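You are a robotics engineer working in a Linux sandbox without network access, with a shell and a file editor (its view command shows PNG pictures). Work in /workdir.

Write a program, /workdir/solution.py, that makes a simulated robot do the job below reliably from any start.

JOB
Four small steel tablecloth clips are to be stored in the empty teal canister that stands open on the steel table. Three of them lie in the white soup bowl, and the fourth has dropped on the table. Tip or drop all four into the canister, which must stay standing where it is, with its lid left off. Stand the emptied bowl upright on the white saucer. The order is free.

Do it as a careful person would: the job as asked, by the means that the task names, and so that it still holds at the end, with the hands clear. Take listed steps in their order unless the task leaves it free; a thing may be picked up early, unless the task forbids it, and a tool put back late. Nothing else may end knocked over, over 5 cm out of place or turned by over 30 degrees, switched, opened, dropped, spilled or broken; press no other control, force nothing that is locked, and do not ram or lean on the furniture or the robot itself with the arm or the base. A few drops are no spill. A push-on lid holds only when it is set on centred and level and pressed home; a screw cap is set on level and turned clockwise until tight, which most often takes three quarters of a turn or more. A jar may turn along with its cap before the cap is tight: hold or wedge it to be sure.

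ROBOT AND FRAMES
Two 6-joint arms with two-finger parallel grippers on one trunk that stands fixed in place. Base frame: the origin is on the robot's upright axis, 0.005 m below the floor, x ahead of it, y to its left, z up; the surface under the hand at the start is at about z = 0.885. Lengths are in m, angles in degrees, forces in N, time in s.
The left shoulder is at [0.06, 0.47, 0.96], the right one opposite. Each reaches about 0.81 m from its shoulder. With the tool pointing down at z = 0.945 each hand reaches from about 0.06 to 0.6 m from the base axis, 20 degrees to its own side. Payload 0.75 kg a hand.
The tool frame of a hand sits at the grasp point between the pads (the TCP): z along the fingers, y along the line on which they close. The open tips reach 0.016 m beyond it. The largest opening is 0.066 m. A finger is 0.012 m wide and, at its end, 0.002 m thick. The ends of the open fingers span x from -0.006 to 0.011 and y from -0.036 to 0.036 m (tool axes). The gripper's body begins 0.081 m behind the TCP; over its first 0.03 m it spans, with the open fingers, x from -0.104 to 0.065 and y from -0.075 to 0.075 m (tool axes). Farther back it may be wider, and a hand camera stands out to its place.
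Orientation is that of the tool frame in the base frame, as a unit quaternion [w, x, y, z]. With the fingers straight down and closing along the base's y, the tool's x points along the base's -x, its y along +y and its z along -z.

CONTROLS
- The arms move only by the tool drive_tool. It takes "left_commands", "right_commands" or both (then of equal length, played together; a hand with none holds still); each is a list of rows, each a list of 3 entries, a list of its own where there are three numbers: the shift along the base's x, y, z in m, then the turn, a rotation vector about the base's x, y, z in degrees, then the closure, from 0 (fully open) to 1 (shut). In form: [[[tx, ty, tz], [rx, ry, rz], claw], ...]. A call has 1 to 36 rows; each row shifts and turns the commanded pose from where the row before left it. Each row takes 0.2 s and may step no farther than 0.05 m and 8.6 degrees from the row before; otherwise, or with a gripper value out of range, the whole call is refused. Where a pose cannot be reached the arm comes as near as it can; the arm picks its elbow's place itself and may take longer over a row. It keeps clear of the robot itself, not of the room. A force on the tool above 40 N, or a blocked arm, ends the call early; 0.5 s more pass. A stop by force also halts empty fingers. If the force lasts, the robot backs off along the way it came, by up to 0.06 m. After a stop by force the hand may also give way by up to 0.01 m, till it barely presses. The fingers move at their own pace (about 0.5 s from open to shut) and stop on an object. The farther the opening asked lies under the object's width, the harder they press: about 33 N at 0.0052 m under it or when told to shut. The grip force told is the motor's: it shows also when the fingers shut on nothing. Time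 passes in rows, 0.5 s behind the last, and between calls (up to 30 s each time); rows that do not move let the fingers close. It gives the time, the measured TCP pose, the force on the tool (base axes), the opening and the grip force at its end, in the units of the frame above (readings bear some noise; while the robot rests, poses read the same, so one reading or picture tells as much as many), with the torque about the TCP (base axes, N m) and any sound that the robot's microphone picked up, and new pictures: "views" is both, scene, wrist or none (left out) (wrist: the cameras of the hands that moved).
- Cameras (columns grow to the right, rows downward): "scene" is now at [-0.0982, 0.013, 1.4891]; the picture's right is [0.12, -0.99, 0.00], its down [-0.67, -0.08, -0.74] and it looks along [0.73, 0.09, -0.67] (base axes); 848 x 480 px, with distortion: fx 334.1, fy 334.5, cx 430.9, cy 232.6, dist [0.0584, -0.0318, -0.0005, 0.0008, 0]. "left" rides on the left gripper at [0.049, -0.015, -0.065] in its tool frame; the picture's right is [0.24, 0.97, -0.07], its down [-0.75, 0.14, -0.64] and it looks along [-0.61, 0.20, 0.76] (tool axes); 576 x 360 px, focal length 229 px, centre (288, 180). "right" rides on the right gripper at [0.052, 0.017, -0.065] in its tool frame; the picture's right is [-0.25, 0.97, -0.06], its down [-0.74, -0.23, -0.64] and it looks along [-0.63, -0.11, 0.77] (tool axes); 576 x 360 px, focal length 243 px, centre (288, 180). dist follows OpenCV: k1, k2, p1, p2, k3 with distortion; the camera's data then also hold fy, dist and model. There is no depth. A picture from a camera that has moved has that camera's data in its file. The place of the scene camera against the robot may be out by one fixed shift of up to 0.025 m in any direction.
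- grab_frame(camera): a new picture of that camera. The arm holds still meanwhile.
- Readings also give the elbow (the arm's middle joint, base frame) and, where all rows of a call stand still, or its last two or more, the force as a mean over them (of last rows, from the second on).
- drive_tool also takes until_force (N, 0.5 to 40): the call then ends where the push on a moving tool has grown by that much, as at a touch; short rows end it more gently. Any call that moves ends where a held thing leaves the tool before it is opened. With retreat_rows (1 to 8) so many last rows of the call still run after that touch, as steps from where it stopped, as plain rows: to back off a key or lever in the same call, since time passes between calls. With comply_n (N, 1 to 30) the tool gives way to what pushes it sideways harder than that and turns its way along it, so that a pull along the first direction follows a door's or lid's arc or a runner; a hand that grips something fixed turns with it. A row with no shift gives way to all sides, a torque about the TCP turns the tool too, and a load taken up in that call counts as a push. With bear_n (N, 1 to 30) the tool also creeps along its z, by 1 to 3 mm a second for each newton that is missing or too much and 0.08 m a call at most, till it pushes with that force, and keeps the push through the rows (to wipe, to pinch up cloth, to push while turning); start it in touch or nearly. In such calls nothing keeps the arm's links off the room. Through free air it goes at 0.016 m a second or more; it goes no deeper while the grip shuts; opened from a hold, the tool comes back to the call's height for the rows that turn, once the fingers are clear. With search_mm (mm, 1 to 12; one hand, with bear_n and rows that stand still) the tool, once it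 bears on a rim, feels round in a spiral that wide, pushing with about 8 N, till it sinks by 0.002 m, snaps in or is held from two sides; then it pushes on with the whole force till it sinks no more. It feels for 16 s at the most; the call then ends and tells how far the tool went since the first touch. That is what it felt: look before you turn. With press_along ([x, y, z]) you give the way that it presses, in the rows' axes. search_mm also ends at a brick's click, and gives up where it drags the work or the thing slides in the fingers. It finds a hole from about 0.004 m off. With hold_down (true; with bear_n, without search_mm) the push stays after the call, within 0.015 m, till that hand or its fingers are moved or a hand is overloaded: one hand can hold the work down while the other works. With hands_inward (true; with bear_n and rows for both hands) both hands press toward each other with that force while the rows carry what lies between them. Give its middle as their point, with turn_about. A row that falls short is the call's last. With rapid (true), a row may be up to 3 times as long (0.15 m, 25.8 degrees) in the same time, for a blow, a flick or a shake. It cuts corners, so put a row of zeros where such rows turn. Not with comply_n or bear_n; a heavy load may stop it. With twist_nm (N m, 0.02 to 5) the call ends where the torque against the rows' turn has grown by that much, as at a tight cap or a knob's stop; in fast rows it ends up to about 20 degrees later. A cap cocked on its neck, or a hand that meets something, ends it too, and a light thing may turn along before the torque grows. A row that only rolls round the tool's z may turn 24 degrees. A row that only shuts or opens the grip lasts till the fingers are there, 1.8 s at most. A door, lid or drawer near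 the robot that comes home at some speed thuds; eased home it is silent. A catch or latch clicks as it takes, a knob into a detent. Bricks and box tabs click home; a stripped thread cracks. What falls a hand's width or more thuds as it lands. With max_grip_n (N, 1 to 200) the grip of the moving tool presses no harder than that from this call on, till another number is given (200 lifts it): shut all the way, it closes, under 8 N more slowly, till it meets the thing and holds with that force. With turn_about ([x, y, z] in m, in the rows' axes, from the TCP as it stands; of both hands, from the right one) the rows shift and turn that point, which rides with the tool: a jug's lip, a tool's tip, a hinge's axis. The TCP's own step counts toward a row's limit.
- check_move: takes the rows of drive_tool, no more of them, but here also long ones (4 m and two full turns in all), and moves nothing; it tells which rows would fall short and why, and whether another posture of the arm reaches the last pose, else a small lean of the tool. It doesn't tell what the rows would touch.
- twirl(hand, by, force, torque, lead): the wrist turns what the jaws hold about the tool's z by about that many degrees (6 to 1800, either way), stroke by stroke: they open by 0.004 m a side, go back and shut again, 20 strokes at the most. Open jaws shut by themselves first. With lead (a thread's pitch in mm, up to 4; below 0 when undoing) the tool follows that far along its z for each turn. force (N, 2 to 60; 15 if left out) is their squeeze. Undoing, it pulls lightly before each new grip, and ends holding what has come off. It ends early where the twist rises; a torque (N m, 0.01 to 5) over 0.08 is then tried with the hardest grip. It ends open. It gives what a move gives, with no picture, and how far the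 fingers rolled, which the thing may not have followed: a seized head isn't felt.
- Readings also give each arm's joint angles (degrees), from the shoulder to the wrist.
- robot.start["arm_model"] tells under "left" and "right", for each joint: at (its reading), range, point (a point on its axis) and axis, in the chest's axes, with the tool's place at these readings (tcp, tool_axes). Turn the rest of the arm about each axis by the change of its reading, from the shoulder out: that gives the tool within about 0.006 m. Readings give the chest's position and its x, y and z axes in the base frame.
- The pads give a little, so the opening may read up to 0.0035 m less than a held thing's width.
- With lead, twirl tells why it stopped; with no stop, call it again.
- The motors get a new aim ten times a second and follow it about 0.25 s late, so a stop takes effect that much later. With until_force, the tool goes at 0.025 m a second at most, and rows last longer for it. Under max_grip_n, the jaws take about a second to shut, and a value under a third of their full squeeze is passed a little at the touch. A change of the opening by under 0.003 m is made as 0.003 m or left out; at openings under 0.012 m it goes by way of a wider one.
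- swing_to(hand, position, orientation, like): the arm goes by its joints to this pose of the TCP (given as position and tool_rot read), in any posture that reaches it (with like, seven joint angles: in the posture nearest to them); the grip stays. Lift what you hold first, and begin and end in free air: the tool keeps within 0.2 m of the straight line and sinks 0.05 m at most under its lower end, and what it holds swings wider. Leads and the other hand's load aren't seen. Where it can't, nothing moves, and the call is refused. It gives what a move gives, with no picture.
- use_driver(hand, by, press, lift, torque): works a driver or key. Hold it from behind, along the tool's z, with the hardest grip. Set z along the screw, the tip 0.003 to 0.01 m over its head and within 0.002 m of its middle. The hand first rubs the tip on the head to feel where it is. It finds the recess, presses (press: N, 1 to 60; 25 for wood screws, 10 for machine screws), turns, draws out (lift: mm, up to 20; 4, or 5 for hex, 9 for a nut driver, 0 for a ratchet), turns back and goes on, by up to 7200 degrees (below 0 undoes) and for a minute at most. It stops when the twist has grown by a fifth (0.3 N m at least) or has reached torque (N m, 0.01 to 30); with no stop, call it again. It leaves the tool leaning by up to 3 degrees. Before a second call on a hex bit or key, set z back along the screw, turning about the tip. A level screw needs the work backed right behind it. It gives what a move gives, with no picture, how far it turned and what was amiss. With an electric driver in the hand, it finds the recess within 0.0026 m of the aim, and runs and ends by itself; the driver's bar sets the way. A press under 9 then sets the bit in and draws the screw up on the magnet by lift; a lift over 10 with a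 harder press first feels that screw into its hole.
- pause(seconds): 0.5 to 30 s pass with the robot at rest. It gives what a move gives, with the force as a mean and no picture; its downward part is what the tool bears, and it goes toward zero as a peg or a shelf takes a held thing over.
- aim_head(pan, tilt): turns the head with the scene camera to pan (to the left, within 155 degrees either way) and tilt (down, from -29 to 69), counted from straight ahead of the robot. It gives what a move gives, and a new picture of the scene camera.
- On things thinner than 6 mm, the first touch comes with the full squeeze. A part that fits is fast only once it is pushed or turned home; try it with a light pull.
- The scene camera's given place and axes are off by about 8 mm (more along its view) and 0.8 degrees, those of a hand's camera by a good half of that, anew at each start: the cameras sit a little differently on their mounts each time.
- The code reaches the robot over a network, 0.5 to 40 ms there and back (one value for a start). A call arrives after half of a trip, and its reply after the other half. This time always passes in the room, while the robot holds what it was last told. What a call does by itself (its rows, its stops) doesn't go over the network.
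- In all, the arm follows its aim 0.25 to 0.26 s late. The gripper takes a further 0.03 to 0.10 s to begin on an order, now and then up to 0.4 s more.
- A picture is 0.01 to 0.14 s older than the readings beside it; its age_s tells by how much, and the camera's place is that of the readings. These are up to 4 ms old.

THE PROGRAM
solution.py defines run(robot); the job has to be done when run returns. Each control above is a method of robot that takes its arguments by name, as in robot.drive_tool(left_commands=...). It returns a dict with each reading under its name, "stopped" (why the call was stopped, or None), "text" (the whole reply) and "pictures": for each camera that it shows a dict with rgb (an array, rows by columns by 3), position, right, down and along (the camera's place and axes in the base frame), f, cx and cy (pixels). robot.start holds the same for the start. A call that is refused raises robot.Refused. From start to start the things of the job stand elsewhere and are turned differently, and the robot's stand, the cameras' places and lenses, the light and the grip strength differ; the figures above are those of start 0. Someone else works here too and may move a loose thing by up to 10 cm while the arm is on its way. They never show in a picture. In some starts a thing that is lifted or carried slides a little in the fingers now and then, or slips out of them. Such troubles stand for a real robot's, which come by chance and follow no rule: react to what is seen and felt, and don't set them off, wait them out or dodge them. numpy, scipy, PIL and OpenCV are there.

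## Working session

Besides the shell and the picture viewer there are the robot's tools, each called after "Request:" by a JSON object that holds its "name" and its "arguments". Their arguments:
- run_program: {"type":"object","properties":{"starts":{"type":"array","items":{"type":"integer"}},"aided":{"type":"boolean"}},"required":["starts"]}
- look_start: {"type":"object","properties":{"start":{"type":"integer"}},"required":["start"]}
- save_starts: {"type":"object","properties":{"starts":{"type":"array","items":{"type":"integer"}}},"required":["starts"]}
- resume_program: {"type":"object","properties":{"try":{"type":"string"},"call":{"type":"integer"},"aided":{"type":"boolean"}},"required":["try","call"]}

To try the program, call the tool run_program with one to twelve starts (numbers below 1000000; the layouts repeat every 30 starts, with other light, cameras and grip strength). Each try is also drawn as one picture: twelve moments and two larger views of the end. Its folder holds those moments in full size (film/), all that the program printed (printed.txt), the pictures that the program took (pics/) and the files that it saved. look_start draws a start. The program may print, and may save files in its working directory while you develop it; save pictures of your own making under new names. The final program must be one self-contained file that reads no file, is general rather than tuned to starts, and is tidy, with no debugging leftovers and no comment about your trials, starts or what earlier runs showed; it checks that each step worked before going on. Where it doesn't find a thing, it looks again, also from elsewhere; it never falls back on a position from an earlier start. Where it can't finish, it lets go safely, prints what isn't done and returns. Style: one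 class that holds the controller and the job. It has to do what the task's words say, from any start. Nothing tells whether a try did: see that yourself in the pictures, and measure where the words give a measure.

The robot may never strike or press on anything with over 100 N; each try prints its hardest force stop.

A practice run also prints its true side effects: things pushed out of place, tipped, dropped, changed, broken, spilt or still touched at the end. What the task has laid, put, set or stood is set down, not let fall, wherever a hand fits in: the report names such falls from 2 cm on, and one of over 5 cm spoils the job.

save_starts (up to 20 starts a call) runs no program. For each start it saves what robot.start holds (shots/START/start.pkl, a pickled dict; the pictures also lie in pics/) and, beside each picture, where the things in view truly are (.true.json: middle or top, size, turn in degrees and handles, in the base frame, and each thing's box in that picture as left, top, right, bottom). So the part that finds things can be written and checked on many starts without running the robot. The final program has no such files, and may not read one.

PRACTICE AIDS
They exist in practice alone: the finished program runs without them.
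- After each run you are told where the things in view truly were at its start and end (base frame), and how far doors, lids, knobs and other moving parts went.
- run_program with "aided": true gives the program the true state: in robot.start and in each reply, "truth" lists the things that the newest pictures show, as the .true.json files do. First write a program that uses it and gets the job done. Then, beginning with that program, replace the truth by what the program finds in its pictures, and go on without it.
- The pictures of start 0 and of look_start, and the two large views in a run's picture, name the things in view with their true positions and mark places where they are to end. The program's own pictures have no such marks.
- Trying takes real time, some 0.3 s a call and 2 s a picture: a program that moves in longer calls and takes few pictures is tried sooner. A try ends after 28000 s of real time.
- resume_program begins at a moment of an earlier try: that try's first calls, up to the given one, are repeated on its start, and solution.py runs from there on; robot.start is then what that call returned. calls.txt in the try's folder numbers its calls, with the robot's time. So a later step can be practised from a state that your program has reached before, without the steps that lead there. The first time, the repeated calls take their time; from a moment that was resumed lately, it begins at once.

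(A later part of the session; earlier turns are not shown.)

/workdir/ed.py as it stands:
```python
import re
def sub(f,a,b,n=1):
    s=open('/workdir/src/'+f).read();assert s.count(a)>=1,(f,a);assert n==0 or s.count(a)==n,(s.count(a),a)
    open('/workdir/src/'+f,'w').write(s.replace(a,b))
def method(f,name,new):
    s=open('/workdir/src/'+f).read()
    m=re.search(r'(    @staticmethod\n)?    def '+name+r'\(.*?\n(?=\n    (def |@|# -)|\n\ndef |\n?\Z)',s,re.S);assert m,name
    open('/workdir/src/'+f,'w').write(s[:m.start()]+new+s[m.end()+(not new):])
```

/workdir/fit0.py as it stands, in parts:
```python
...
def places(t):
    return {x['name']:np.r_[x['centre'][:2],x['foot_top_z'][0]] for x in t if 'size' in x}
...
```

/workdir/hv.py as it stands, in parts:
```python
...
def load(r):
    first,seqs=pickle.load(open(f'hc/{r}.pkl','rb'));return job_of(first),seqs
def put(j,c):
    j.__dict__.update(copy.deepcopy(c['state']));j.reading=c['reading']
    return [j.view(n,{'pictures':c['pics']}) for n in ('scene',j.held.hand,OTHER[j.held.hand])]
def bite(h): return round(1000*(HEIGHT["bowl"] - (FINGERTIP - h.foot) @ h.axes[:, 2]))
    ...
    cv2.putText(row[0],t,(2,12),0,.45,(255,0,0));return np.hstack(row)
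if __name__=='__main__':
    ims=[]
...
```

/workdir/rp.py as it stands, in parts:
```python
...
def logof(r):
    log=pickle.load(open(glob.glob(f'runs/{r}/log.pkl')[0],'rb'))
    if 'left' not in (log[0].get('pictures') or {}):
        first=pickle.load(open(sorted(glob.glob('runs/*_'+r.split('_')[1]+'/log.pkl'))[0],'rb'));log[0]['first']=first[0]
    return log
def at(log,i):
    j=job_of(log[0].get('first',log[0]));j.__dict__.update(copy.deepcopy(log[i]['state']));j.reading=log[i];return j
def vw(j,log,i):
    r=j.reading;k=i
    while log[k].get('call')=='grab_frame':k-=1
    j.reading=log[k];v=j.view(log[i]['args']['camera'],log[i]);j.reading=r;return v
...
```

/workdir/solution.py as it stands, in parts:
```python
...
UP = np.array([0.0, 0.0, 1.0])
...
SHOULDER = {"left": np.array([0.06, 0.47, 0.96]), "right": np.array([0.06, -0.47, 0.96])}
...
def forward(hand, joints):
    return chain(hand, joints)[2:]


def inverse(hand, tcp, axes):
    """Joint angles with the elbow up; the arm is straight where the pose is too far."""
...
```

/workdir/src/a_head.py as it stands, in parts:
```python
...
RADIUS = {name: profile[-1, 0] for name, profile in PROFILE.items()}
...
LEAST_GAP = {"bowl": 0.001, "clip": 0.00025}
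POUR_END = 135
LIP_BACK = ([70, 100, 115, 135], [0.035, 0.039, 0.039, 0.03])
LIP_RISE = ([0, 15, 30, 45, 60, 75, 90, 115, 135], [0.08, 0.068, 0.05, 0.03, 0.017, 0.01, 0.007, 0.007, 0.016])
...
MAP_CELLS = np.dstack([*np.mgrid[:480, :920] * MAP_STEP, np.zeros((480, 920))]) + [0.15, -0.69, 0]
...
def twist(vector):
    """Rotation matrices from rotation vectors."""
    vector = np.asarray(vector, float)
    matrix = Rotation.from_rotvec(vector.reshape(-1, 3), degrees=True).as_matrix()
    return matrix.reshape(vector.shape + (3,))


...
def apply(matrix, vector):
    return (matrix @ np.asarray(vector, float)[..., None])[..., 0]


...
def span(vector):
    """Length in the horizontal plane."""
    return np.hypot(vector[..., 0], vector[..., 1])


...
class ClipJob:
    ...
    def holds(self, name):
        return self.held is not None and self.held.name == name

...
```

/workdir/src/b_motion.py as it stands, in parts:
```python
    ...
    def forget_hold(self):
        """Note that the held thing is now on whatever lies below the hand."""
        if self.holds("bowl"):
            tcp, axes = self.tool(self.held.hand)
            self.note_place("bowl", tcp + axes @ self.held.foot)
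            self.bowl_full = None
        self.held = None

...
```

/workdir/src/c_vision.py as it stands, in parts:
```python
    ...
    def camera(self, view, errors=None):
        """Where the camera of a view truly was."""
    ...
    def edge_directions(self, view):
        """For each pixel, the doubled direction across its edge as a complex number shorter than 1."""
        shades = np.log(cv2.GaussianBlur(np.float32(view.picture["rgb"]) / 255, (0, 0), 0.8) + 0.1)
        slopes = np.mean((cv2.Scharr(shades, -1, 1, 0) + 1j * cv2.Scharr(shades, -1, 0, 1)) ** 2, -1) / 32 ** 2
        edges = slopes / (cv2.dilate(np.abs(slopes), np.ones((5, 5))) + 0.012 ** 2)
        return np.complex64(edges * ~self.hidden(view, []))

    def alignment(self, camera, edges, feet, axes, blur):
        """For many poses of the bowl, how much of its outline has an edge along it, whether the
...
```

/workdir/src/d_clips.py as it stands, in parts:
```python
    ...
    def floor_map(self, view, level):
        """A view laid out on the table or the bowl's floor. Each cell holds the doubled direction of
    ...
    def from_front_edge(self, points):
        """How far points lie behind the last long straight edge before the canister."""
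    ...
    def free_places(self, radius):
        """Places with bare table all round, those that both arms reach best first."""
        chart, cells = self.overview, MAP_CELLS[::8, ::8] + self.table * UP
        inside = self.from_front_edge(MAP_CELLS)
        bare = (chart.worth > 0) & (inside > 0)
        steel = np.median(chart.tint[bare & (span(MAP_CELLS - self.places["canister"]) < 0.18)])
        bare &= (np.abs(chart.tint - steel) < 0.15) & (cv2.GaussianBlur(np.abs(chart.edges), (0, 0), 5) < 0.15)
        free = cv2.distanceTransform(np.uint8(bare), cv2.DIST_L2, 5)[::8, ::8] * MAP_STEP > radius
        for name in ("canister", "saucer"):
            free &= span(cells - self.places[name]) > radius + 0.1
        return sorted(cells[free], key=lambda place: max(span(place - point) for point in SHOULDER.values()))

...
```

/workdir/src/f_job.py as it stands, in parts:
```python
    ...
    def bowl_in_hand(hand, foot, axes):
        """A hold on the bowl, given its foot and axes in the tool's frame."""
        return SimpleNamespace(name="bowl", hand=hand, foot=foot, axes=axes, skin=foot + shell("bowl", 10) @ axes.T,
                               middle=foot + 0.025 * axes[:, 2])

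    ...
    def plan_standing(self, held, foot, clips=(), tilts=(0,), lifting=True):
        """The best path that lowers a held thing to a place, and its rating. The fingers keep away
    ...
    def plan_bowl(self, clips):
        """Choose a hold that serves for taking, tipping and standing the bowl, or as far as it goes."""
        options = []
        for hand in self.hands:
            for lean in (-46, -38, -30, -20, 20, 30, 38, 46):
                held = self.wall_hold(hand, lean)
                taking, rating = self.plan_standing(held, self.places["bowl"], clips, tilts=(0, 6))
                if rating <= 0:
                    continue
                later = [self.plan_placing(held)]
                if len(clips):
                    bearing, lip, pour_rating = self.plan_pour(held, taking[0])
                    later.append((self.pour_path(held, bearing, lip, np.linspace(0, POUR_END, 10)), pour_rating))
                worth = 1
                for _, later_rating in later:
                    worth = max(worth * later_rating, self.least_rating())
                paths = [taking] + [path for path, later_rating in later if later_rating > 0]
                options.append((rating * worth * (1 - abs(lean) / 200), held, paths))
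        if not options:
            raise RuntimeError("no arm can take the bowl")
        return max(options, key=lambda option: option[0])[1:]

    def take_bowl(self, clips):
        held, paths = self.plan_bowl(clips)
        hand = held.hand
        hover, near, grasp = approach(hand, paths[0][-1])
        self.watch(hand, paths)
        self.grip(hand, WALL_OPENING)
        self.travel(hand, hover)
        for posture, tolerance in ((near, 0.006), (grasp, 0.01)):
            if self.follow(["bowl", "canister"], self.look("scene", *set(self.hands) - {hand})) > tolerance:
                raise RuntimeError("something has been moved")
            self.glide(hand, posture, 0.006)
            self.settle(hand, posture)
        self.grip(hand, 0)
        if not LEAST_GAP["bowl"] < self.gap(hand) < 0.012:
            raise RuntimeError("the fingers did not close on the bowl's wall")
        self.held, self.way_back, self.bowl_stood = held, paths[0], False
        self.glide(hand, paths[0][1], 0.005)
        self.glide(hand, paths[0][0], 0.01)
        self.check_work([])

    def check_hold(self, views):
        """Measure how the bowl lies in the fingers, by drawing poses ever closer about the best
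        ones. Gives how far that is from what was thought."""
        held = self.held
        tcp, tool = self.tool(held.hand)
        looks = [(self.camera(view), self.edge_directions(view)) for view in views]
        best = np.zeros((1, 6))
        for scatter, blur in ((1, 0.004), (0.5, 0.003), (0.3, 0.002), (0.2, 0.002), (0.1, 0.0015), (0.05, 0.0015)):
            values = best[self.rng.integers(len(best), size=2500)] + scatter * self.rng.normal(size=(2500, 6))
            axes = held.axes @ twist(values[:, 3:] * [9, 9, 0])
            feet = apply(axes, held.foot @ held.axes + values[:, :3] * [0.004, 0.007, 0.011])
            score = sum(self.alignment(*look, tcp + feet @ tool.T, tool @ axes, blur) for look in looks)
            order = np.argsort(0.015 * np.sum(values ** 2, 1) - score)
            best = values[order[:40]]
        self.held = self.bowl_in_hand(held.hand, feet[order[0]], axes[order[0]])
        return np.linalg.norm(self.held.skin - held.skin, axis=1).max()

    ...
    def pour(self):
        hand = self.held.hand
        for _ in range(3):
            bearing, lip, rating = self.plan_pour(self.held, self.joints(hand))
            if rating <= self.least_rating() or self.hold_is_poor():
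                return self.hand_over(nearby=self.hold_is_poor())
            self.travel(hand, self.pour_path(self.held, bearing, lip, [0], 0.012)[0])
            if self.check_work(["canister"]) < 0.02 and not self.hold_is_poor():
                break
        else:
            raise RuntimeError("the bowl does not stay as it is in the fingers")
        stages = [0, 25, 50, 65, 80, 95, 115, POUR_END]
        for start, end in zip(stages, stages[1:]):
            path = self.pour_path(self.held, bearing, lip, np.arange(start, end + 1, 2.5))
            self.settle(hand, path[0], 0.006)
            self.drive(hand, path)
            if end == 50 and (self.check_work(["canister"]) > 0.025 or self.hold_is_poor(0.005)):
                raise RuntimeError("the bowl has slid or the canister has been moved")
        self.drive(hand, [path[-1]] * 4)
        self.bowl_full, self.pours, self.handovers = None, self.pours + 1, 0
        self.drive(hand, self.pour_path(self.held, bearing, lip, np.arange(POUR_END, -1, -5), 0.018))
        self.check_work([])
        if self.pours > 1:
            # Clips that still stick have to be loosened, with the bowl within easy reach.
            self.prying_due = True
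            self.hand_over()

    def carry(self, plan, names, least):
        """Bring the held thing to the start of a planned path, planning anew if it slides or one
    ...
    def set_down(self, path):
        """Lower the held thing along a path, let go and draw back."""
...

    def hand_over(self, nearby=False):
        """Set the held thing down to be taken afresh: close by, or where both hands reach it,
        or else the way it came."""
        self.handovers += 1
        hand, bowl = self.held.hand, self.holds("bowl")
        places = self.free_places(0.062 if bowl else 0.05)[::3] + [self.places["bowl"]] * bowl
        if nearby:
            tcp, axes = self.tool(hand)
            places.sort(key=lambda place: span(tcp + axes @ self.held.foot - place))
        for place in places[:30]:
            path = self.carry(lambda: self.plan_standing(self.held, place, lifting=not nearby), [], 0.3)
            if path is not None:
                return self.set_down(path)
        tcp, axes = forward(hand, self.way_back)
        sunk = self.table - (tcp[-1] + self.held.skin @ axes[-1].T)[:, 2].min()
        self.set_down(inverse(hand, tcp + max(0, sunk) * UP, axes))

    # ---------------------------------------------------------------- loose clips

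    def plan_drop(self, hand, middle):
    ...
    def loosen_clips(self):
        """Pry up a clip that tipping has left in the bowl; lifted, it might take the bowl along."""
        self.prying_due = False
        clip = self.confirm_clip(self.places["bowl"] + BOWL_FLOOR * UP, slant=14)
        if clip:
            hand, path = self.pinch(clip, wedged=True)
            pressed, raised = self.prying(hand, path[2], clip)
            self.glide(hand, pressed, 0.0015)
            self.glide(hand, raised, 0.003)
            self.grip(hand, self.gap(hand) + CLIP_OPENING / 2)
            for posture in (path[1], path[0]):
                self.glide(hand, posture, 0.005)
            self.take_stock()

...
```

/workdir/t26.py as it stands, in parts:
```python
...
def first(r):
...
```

View /workdir/v/a.png

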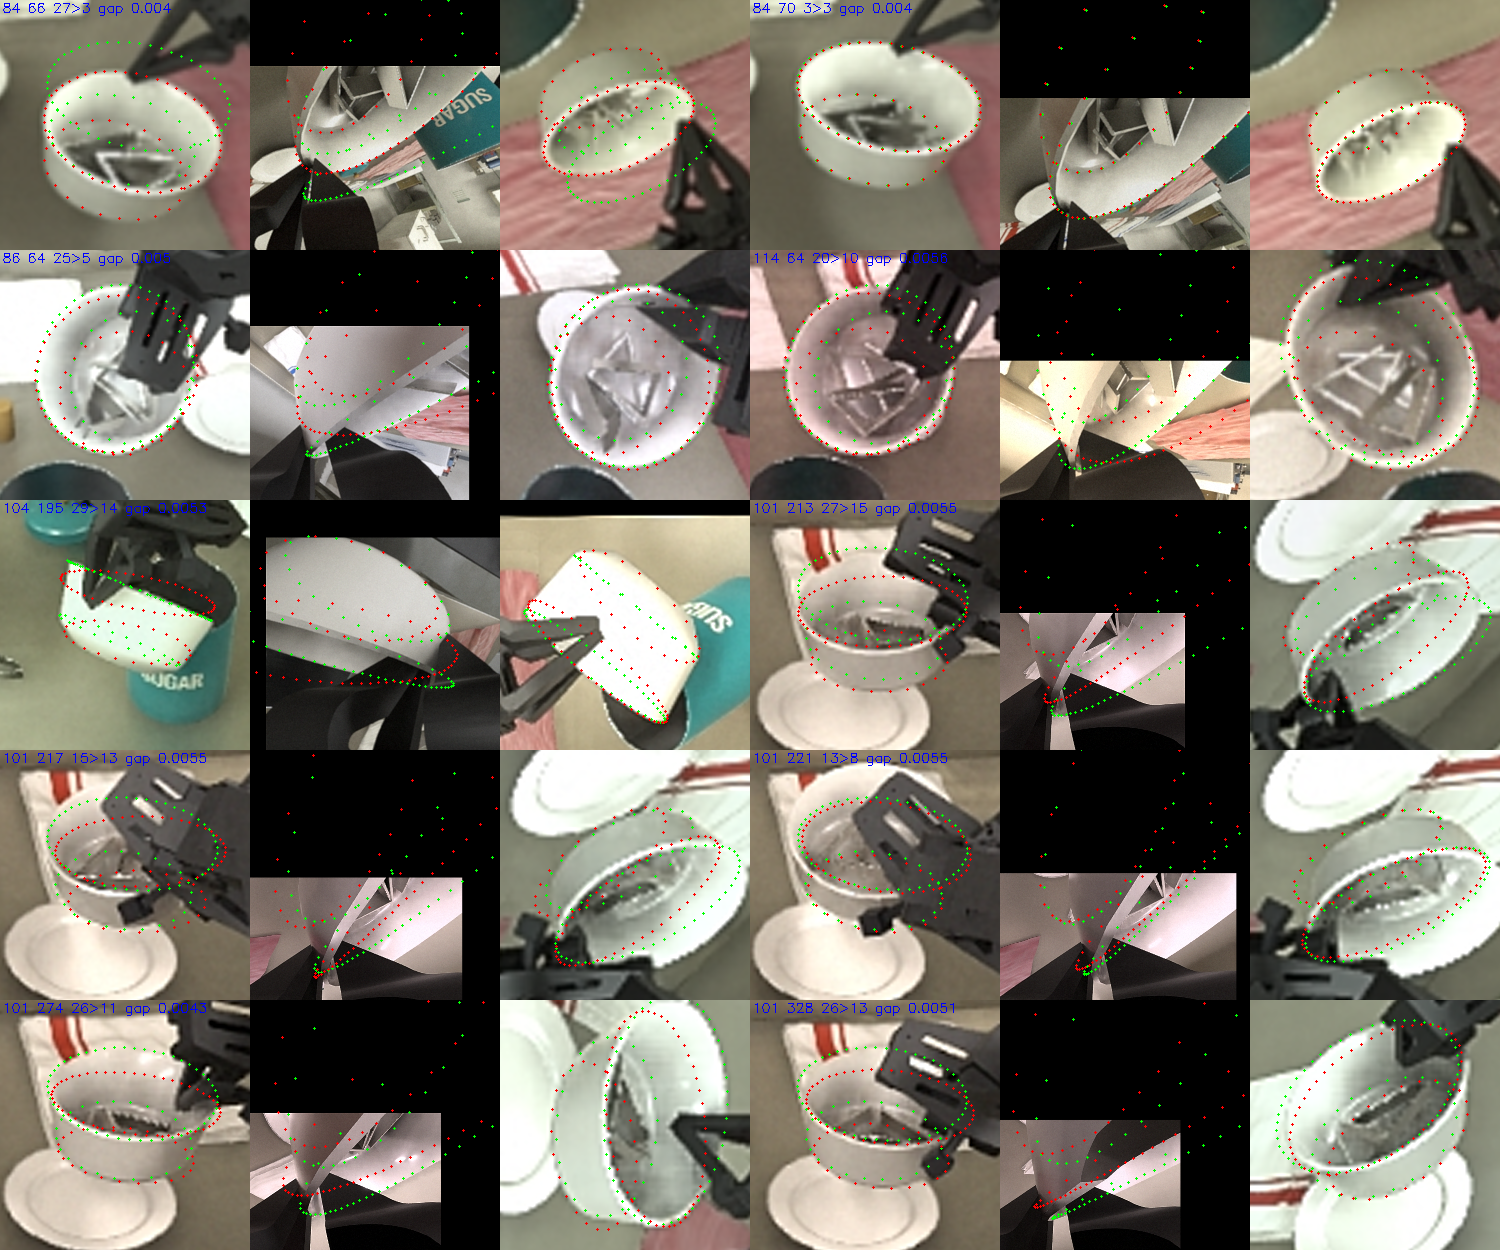

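```bash
cd /workdir && cat > ht.py <<'E'
from hv import *
ST=((1, 0.004), (0.5, 0.003), (0.3, 0.002), (0.2, 0.002), (0.1, 0.0015), (0.05, 0.0015))
def search(j,looks,held,stages,pen):
    tcp,tool=j.tool(held.hand);best=np.zeros((1,6))
    for scatter,blur in stages:
        values=best[j.rng.integers(len(best),size=2500)]+scatter*j.rng.normal(size=(2500,6))
        axes=held.axes@twist(values[:,3:]*[9,9,0]);feet=apply(axes,held.foot@held.axes+values[:,:3]*[.004,.007,.011])
        parts=np.array([j.alignment(*l,tcp+feet@tool.T,tool@axes,blur) for l in looks]);score=parts.sum(0)
        order=np.argsort(pen*np.sum(values**2,1)-score);best=values[order[:40]]
    k=order[0];return j.bowl_in_hand(held.hand,feet[k],axes[k]),parts[:,k]
d=lambda a,b:round(1000*np.linalg.norm(a.skin-b.skin,axis=1).max())
if __name__=='__main__':
  for f in sorted(sum((glob.glob(f'hc/{a}*.pkl') for a in sys.argv[1:]),[])):
    r=f[3:-4];j,seqs=load(r)
    for seq in seqs:
        h=None
        for c in seq:
            v=put(j,c);h=h or j.held;looks=[(j.camera(x),j.edge_directions(x)) for x in v]
            n,sn=search(j,looks,h,ST[2:],.1);w,sw=search(j,looks,h,ST,.015)
            print(r,c['i'],'bite',bite(h),bite(n),bite(w),'d',d(h,n),d(h,w),d(n,w),'score %.2f %.2f'%(sn.sum(),sw.sum()-sn.sum()),np.round(sn,2),np.round(sw-sn,2),flush=True)
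            h=n if sw.sum()-sn.sum()<.2 else w
E
export OMP_NUM_THREADS=1 OPENBLAS_NUM_THREADS=1; (python3 ht.py 019 027 012 > h1.txt &  python3 ht.py 020 033 013 > h2.txt; wait); cat h1.txt h2.txt | wc -l; cat h1.txt h2.txt | awk '$13>0.10 || $10>11' | cut -c1-125
```

```text
155
019_start72 52 bite 28 29 8 d 10 43 34 score 0.61 0.27 [0.01 0.44 0.15] [0.05 0.08 0.15]
019_start84 66 bite 27 33 3 d 15 34 42 score 1.33 1.43 [0.25 0.48 0.61] [0.93 0.17 0.34]
019_start86 54 bite 27 26 24 d 5 7 4 score 2.16 0.13 [0.78 0.34 1.04] [ 0.02  0.11 -0.  ]
019_start86 64 bite 25 23 6 d 3 24 22 score 1.60 0.12 [0.65 0.34 0.61] [ 0.08 -0.07  0.11]
019_start87 53 bite 27 28 23 d 4 8 8 score 2.31 0.15 [0.87 0.46 0.98] [ 0.12 -0.03  0.06]
019_start89 106 bite 27 28 19 d 5 11 12 score 1.65 0.02 [0.5  0.44 0.71] [-0.04  0.05  0.02]
019_start91 62 bite 28 26 18 d 6 16 11 score 1.10 0.17 [0.22 0.6  0.28] [ 0.45 -0.28 -0.01]
027_start104 195 bite 29 27 15 d 6 19 17 score 1.13 0.39 [0.44 0.53 0.17] [ 0.02 -0.17  0.55]
027_start104 207 bite 15 16 28 d 4 17 20 score 0.93 0.44 [0.17 0.44 0.32] [0.08 0.1  0.26]
027_start105 80 bite 28 29 35 d 4 10 13 score 1.19 0.11 [0.28 0.31 0.6 ] [-0.02  0.13 -0.01]Traceback (most recent call last):
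  File "/workdir/ht.py", line 18, in <module>
    v=put(j,c);h=h or j.held;looks=[(j.camera(x),j.edge_directions(x)) for x in v]
  File "/workdir/hv.py", line 6, in put
    return [j.view(n,{'pictures':c['pics']}) for n in ('scene',j.held.hand,OTHER[j.held.hand])]
            ~~~~~~^^^^^^^^^^^^^^^^^^^^^^^^^^
  File "<string>", line 477, in view
KeyError: 'left'
```

```bash
cd /workdir && rm hc/012* hc/013* hc/014* hc/015* hc/016* hc/017* hc/018* hc/010* hc/011* 2>/dev/null; export OMP_NUM_THREADS=1 OPENBLAS_NUM_THREADS=1; (python3 ht.py 020_start1 > h2.txt &  python3 ht.py 020_start9 033 > h3.txt; wait); cat h2.txt h3.txt | awk '$13>0.10 || $10>11' | cut -c1-125
```

```text
020_start101 213 bite 27 24 14 d 16 30 20 score 1.30 0.04 [0.47 0.14 0.68] [ 0.08 -0.01 -0.04]
020_start101 274 bite 27 25 11 d 3 22 20 score 1.40 0.12 [0.5  0.09 0.81] [ 0.18  0.01 -0.07]
020_start101 328 bite 26 24 12 d 6 23 20 score 1.22 0.13 [0.42 0.04 0.75] [ 0.13  0.13 -0.12]
020_start114 64 bite 23 21 11 d 5 28 30 score 1.54 0.33 [0.67 0.23 0.64] [0.11 0.04 0.18]
020_start114 68 bite 11 11 23 d 4 29 26 score 1.26 0.93 [0.5  0.24 0.51] [0.48 0.06 0.39]
033_start134 56 bite 27 28 30 d 5 25 21 score 0.81 0.12 [0.13 0.31 0.37] [-0.07  0.07  0.12]
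```

```bash
cd /workdir && cat > hs.py <<'E'
from ht import *
rng=np.random.default_rng(1)
for f in sorted(sum((glob.glob(f'hc/{a}*.pkl') for a in sys.argv[1:]),[])):
    r=f[3:-4];j,seqs=load(r)
    if r in('019_start84','019_start72'): continue
    for seq in seqs:
        h=None
        for k,c in enumerate(seq):
            v=put(j,c);h=h or j.held;looks=[(j.camera(x),j.edge_directions(x)) for x in v]
            h,s0=search(j,looks,h,ST[2:],.1)
            ax=h.axes@twist([rng.normal()*5,rng.normal()*2,0]);p=j.bowl_in_hand(h.hand,ax@(h.foot@h.axes+[0,0,rng.uniform(.010,.022)]),ax)
            n,sn=search(j,looks,p,ST[2:],.1);w,sw=search(j,looks,p,ST,.015)
            print(k,d(h,p),d(h,n),d(h,w),sn.sum(),sw.sum()-sn.sum(),*(sw-sn),flush=True)
E
export OMP_NUM_THREADS=1 OPENBLAS_NUM_THREADS=1; (python3 hs.py 019 033 > h4.txt &  python3 hs.py 020 > h5.txt; wait); python3 - <<'E'
import numpy as np
a=np.vstack([np.loadtxt('h4.txt'),np.loadtxt('h5.txt')]);print(len(a))
bad=a[:,2]>9;print('narrow off',bad.mean(),'wide off',(a[:,3]>9).mean())
print('gain pct',np.percentile(a[bad,5],[5,10,25,50,75]).round(2))
for t in (0,.15,.2,.3,.4): print(t,'left wrong',(np.where(a[:,5]>t,a[:,3],a[:,2])>9).mean().round(3),(np.where(a[:,5]>t,a[:,3],a[:,2])>15).mean().round(3))
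E
```

```text
176
narrow off 0.09659090909090909 wide off 0.05113636363636364
gain pct [0.02 0.03 0.06 0.31 0.69]
0 left wrong 0.051 0.034
0.15 left wrong 0.051 0.023
0.2 left wrong 0.051 0.017
0.3 left wrong 0.051 0.017
0.4 left wrong 0.051 0.017
```

```bash
cd /workdir && python3 - <<'E'
from ed import *
method('f_job.py','check_hold','''    def fit_hold(self, looks, stages, doubt):
        """The hold that fits the pictures best, found by drawing poses ever closer about the best
        ones, and how well it fits. Doubt weighs against a change."""
        held = self.held
        tcp, tool = self.tool(held.hand)
        best = np.zeros((1, 6))
        for scatter, blur in stages:
            values = best[self.rng.integers(len(best), size=2500)] + scatter * self.rng.normal(size=(2500, 6))
            axes = held.axes @ twist(values[:, 3:] * [9, 9, 0])
            feet = apply(axes, held.foot @ held.axes + values[:, :3] * [0.004, 0.007, 0.011])
            score = sum(self.alignment(*look, tcp + feet @ tool.T, tool @ axes, blur) for look in looks)
            order = np.argsort(doubt * np.sum(values ** 2, 1) - score)
            best = values[order[:40]]
        return self.bowl_in_hand(held.hand, feet[order[0]], axes[order[0]]), score[order[0]]

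    def check_hold(self, views):
        """Measure how the bowl lies in the fingers, and give how far that is from what was thought.
        A long slide is believed only if it fits much better than a short one."""
        before = self.held
        looks = [(self.camera(view), self.edge_directions(view)) for view in views]
        near, near_score = self.fit_hold(looks, HOLD_SEARCH[2:], 0.1)
        far, far_score = self.fit_hold(looks, HOLD_SEARCH, 0.015)
        self.held = far if far_score > near_score + 0.4 else near
        return np.linalg.norm(self.held.skin - before.skin, axis=1).max()
''')
sub('a_head.py','POUR_END = 135\n','''# The search for how the bowl lies in the fingers, stage by stage: scatter of the poses, blur.
HOLD_SEARCH = [(1, 0.004), (0.5, 0.003), (0.3, 0.002), (0.2, 0.002), (0.1, 0.0015), (0.05, 0.0015)]
POUR_END = 135
''')
sub('f_job.py','''            raise RuntimeError("no arm can take the bowl")
        return max(options, key=lambda option: option[0])[1:]''','''            raise RuntimeError("no arm can take the bowl")
        return max(options, key=lambda option: option[0])''')
sub('f_job.py','held, paths = self.plan_bowl(clips)','_, held, paths = self.plan_bowl(clips)')
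E
cat > hp.py <<'E'
from rp import *
for r in sys.argv[1:]:
    log=logof(r)
    i=next(i for i,e in enumerate(log) if e.get('call')=='grab_frame' and 'take_stock' in e['stack'])
    j=at(log,i);ov=j.floor_map(vw(j,log,i),j.table)
    i=next(i for i,e in enumerate(log) if 'hand_over' in e.get('stack',''))
    j=at(log,i);j.reading=log[i-4];j.overview=ov;j.pours=0;held=j.held;rd=j.reading;home=j.places['bowl'];res=[]
    rest=next(e for e in log if 'take_stock' in e.get('stack','') and e['call']=='grab_frame');rest=log[log.index(rest)-1] if 0 else next(log[k-1] for k,e in enumerate(log) if e is rest)
    for p in j.free_places(.062)[::3][:60]:
        j.held=held;j.reading=rd;a=j.plan_standing(held,p)[1]
        if a<.3: continue
        j.held=None;j.places['bowl']=p;j.reading=rest
        try: w,h,_=j.plan_bowl(np.zeros((1,3)) if j.bowl_full else ())
        except RuntimeError: continue
        res.append((j.from_front_edge(p),w,h.hand[0],p[1]))
    print(r,j.bowl_full,'first %.2f w%.2f %s y%.2f'%res[0],*['| %.2f w%.2f %s y%.2f'%max((x for x in res if lo<=x[0]<lo+.03),key=lambda x:x[1],default=(0,0,'-',0)) for lo in (.06,.09,.12,.15,.18)])
E
python3 hp.py 033_start137 027_start107 027_start118 019_start89 020_start94 027_start104
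```

```text
033_start137 True first 0.08 w0.56 l y-0.04 | 0.08 w0.56 l y-0.04 | 0.09 w0.43 l y-0.09 | 0.14 w0.04 r y-0.65 | 0.16 w0.04 r y-0.64 | 0.20 w0.04 r y-0.59
027_start107 True first 0.08 w0.60 l y-0.04 | 0.08 w0.60 l y-0.04 | 0.10 w0.48 l y-0.08 | 0.13 w0.04 r y-0.69 | 0.17 w0.04 r y-0.67 | 0.18 w0.04 r y-0.67
027_start118 True first 0.08 w0.57 l y-0.07 | 0.08 w0.57 l y-0.07 | 0.12 w0.04 r y-0.62 | 0.14 w0.04 r y-0.61 | 0.15 w0.04 r y-0.62 | 0.00 w0.00 - y0.00
019_start89 None first 0.09 w0.28 l y-0.14 | 0.09 w0.28 l y-0.14 | 0.10 w0.17 r y-0.15 | 0.00 w0.00 - y0.00 | 0.00 w0.00 - y0.00 | 0.00 w0.00 - y0.00Traceback (most recent call last):
  File "/workdir/hp.py", line 13, in <module>
    try: w,h,_=j.plan_bowl(np.zeros((1,3)) if j.bowl_full else ())
               ~~~~~~~~~~~^^^^^^^^^^^^^^^^^^^^^^^^^^^^^^^^^^^^^^^^
  File "<string>", line 1120, in plan_bowl
  File "<string>", line 1084, in plan_standing
  File "<string>", line 329, in ease
  File "<string>", line 320, in clearance
  File "<string>", line 276, in joints
  File "<string>", line 272, in read_joints
KeyError: 'right_joint angles'
```

```bash
cd /workdir && python3 - <<'E'
from ed import *
sub('d_clips.py','''        free = cv2.distanceTransform(''','''        if self.holds("bowl"):
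            bare |= (span(MAP_CELLS - self.places["bowl"]) < RADIUS["bowl"] + 0.02) & (inside > 0)
        free = cv2.distanceTransform(''')
E
sed -i 's/rest=next(e for e in log if .take_stock.*/rest=[e for e in log[:next(k for k,e in enumerate(log) if "take_bowl" in e.get("stack",""))] if e.get("call")=="drive_tool"][-1]/; s/\[::3\]\[:60\]/[:50]/; s/lo+.03/lo+.02/; s/(.06,.09,.12,.15,.18)/(.06,.08,.1,.12,.14,.16)/' hp.py; python3 hp.py 033_start137 027_start107 027_start118 019_start89 020_start94 027_start104
```

```text
033_start137 True first 0.08 w0.56 l y-0.04 | 0.08 w0.56 l y-0.04 | 0.09 w0.56 l y-0.04 | 0.11 w0.53 l y-0.05 | 0.12 w0.46 l y-0.07 | 0.15 w0.43 l y-0.05 | 0.17 w0.30 l y-0.05
027_start107 True first 0.08 w0.60 l y-0.04 | 0.08 w0.60 l y-0.04 | 0.09 w0.59 l y-0.04 | 0.10 w0.59 l y-0.04 | 0.12 w0.49 l y-0.05 | 0.15 w0.44 l y-0.05 | 0.17 w0.31 l y-0.05
027_start118 True first 0.08 w0.57 l y-0.07 | 0.08 w0.57 l y-0.07 | 0.09 w0.57 l y-0.07 | 0.10 w0.52 l y-0.07 | 0.13 w0.51 l y-0.05 | 0.14 w0.46 l y-0.05 | 0.17 w0.40 l y-0.04
019_start89 None first 0.09 w0.28 l y-0.14 | 0.00 w0.00 - y0.00 | 0.09 w0.28 l y-0.14 | 0.11 w0.17 r y-0.14 | 0.13 w0.17 r y-0.16 | 0.16 w0.17 r y-0.16 | 0.17 w0.17 r y-0.16
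020_start94 True first 0.08 w0.56 l y-0.05 | 0.08 w0.57 l y-0.08 | 0.09 w0.56 l y-0.05 | 0.10 w0.55 l y-0.07 | 0.12 w0.53 l y-0.08 | 0.15 w0.47 l y-0.08 | 0.17 w0.40 l y-0.08
027_start104 None first 0.08 w0.78 r y-0.20 | 0.08 w0.78 r y-0.21 | 0.10 w0.78 r y-0.20 | 0.00 w0.00 - y0.00 | 0.00 w0.00 - y0.00 | 0.00 w0.00 - y0.00 | 0.00 w0.00 - y0.00
```

```bash
cd /workdir && python3 - <<'E'
from ed import *
sub('d_clips.py','"""Places with bare table all round, those that both arms reach best first."""','"""Places with bare table all round."""')
sub('d_clips.py','return sorted(cells[free], key=lambda place: max(span(place - point) for point in SHOULDER.values()))','return cells[free]')
method('f_job.py','hand_over','''    def hand_over(self, nearby=False):
        """Set the held thing down to be taken afresh, well back from the table's edge: close by,
        or where both hands reach it, or else the way it came."""
        self.handovers += 1
        hand, bowl = self.held.hand, self.holds("bowl")
        radius, margin = (RADIUS["bowl"], 0.14) if bowl else (0.05, 0.07)
        places = np.vstack([self.free_places(radius)] + [self.places["bowl"]] * bowl)
        tcp, axes = self.tool(hand)
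        anchors = [tcp + axes @ self.held.foot] if nearby else SHOULDER.values()
        cost = np.max([span(places - anchor) for anchor in anchors], 0)
        cost += 1.5 * np.maximum(0, margin - self.from_front_edge(places))
        for place in places[np.argsort(cost)[:90:3]]:
            path = self.carry(lambda: self.plan_standing(self.held, place, lifting=not nearby), [], 0.3)
            if path is not None:
                return self.set_down(path)
        tcp, axes = forward(hand, self.way_back)
        sunk = self.table - (tcp[-1] + self.held.skin @ axes[-1].T)[:, 2].min()
        self.set_down(inverse(hand, tcp + max(0, sunk) * UP, axes))
''')
E
./build.sh && python3 -c "import ast;ast.parse(open('solution.py').read())" && cat > ho.py <<'E'
from rp import *
for r in sys.argv[1:]:
    log=logof(r)
    i=next(i for i,e in enumerate(log) if 'hand_over' in e.get('stack',''))
    k=[k for k,e in enumerate(log[:i]) if e.get('call')=='grab_frame' and 'take_stock' in e['stack']][-1]
    j=at(log,k);ov=j.floor_map(vw(j,log,k),j.table)
    for nb in (False,True):
        j=at(log,i);j.reading=[e for e in log[:i] if e.get('call')=='drive_tool'][-1];j.overview=ov;j.pours=0;j.handovers=0
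        j.carry=lambda plan,n,l:(lambda p,r:p if r>l else None)(*plan())
        def sd(p):
            t,a=forward(j.held.hand,p[-1]);f=t+a@j.held.foot;print(r,j.held.name,nb,f.round(2),'edge %.3f'%j.from_front_edge(f))
        j.set_down=sd;j.hand_over(nb)
E
python3 ho.py 033_start137 027_start118 019_start89 027_start104 019_start91 027_start112
```

```text
1577 solution.py
033_start137 bowl False [ 0.44 -0.05  0.89] edge 0.146
033_start137 bowl True [ 0.5  -0.08  0.89] edge 0.203
027_start118 bowl False [ 0.43 -0.05  0.88] edge 0.140
027_start118 bowl True [ 0.49 -0.07  0.88] edge 0.199
019_start89 bowl False [ 0.41 -0.14  0.87] edge 0.145
019_start89 bowl True [ 0.43 -0.14  0.87] edge 0.157
027_start104 bowl False [ 0.4  -0.19  0.88] edge 0.171
027_start104 bowl True [ 0.4  -0.19  0.88] edge 0.171
019_start91 clip False [ 0.38 -0.01  0.89] edge 0.075
019_start91 clip True [0.45 0.07 0.89] edge 0.145
027_start112 clip False [0.34 0.01 0.88] edge 0.061
027_start112 clip True [0.38 0.11 0.88] edge 0.109
```

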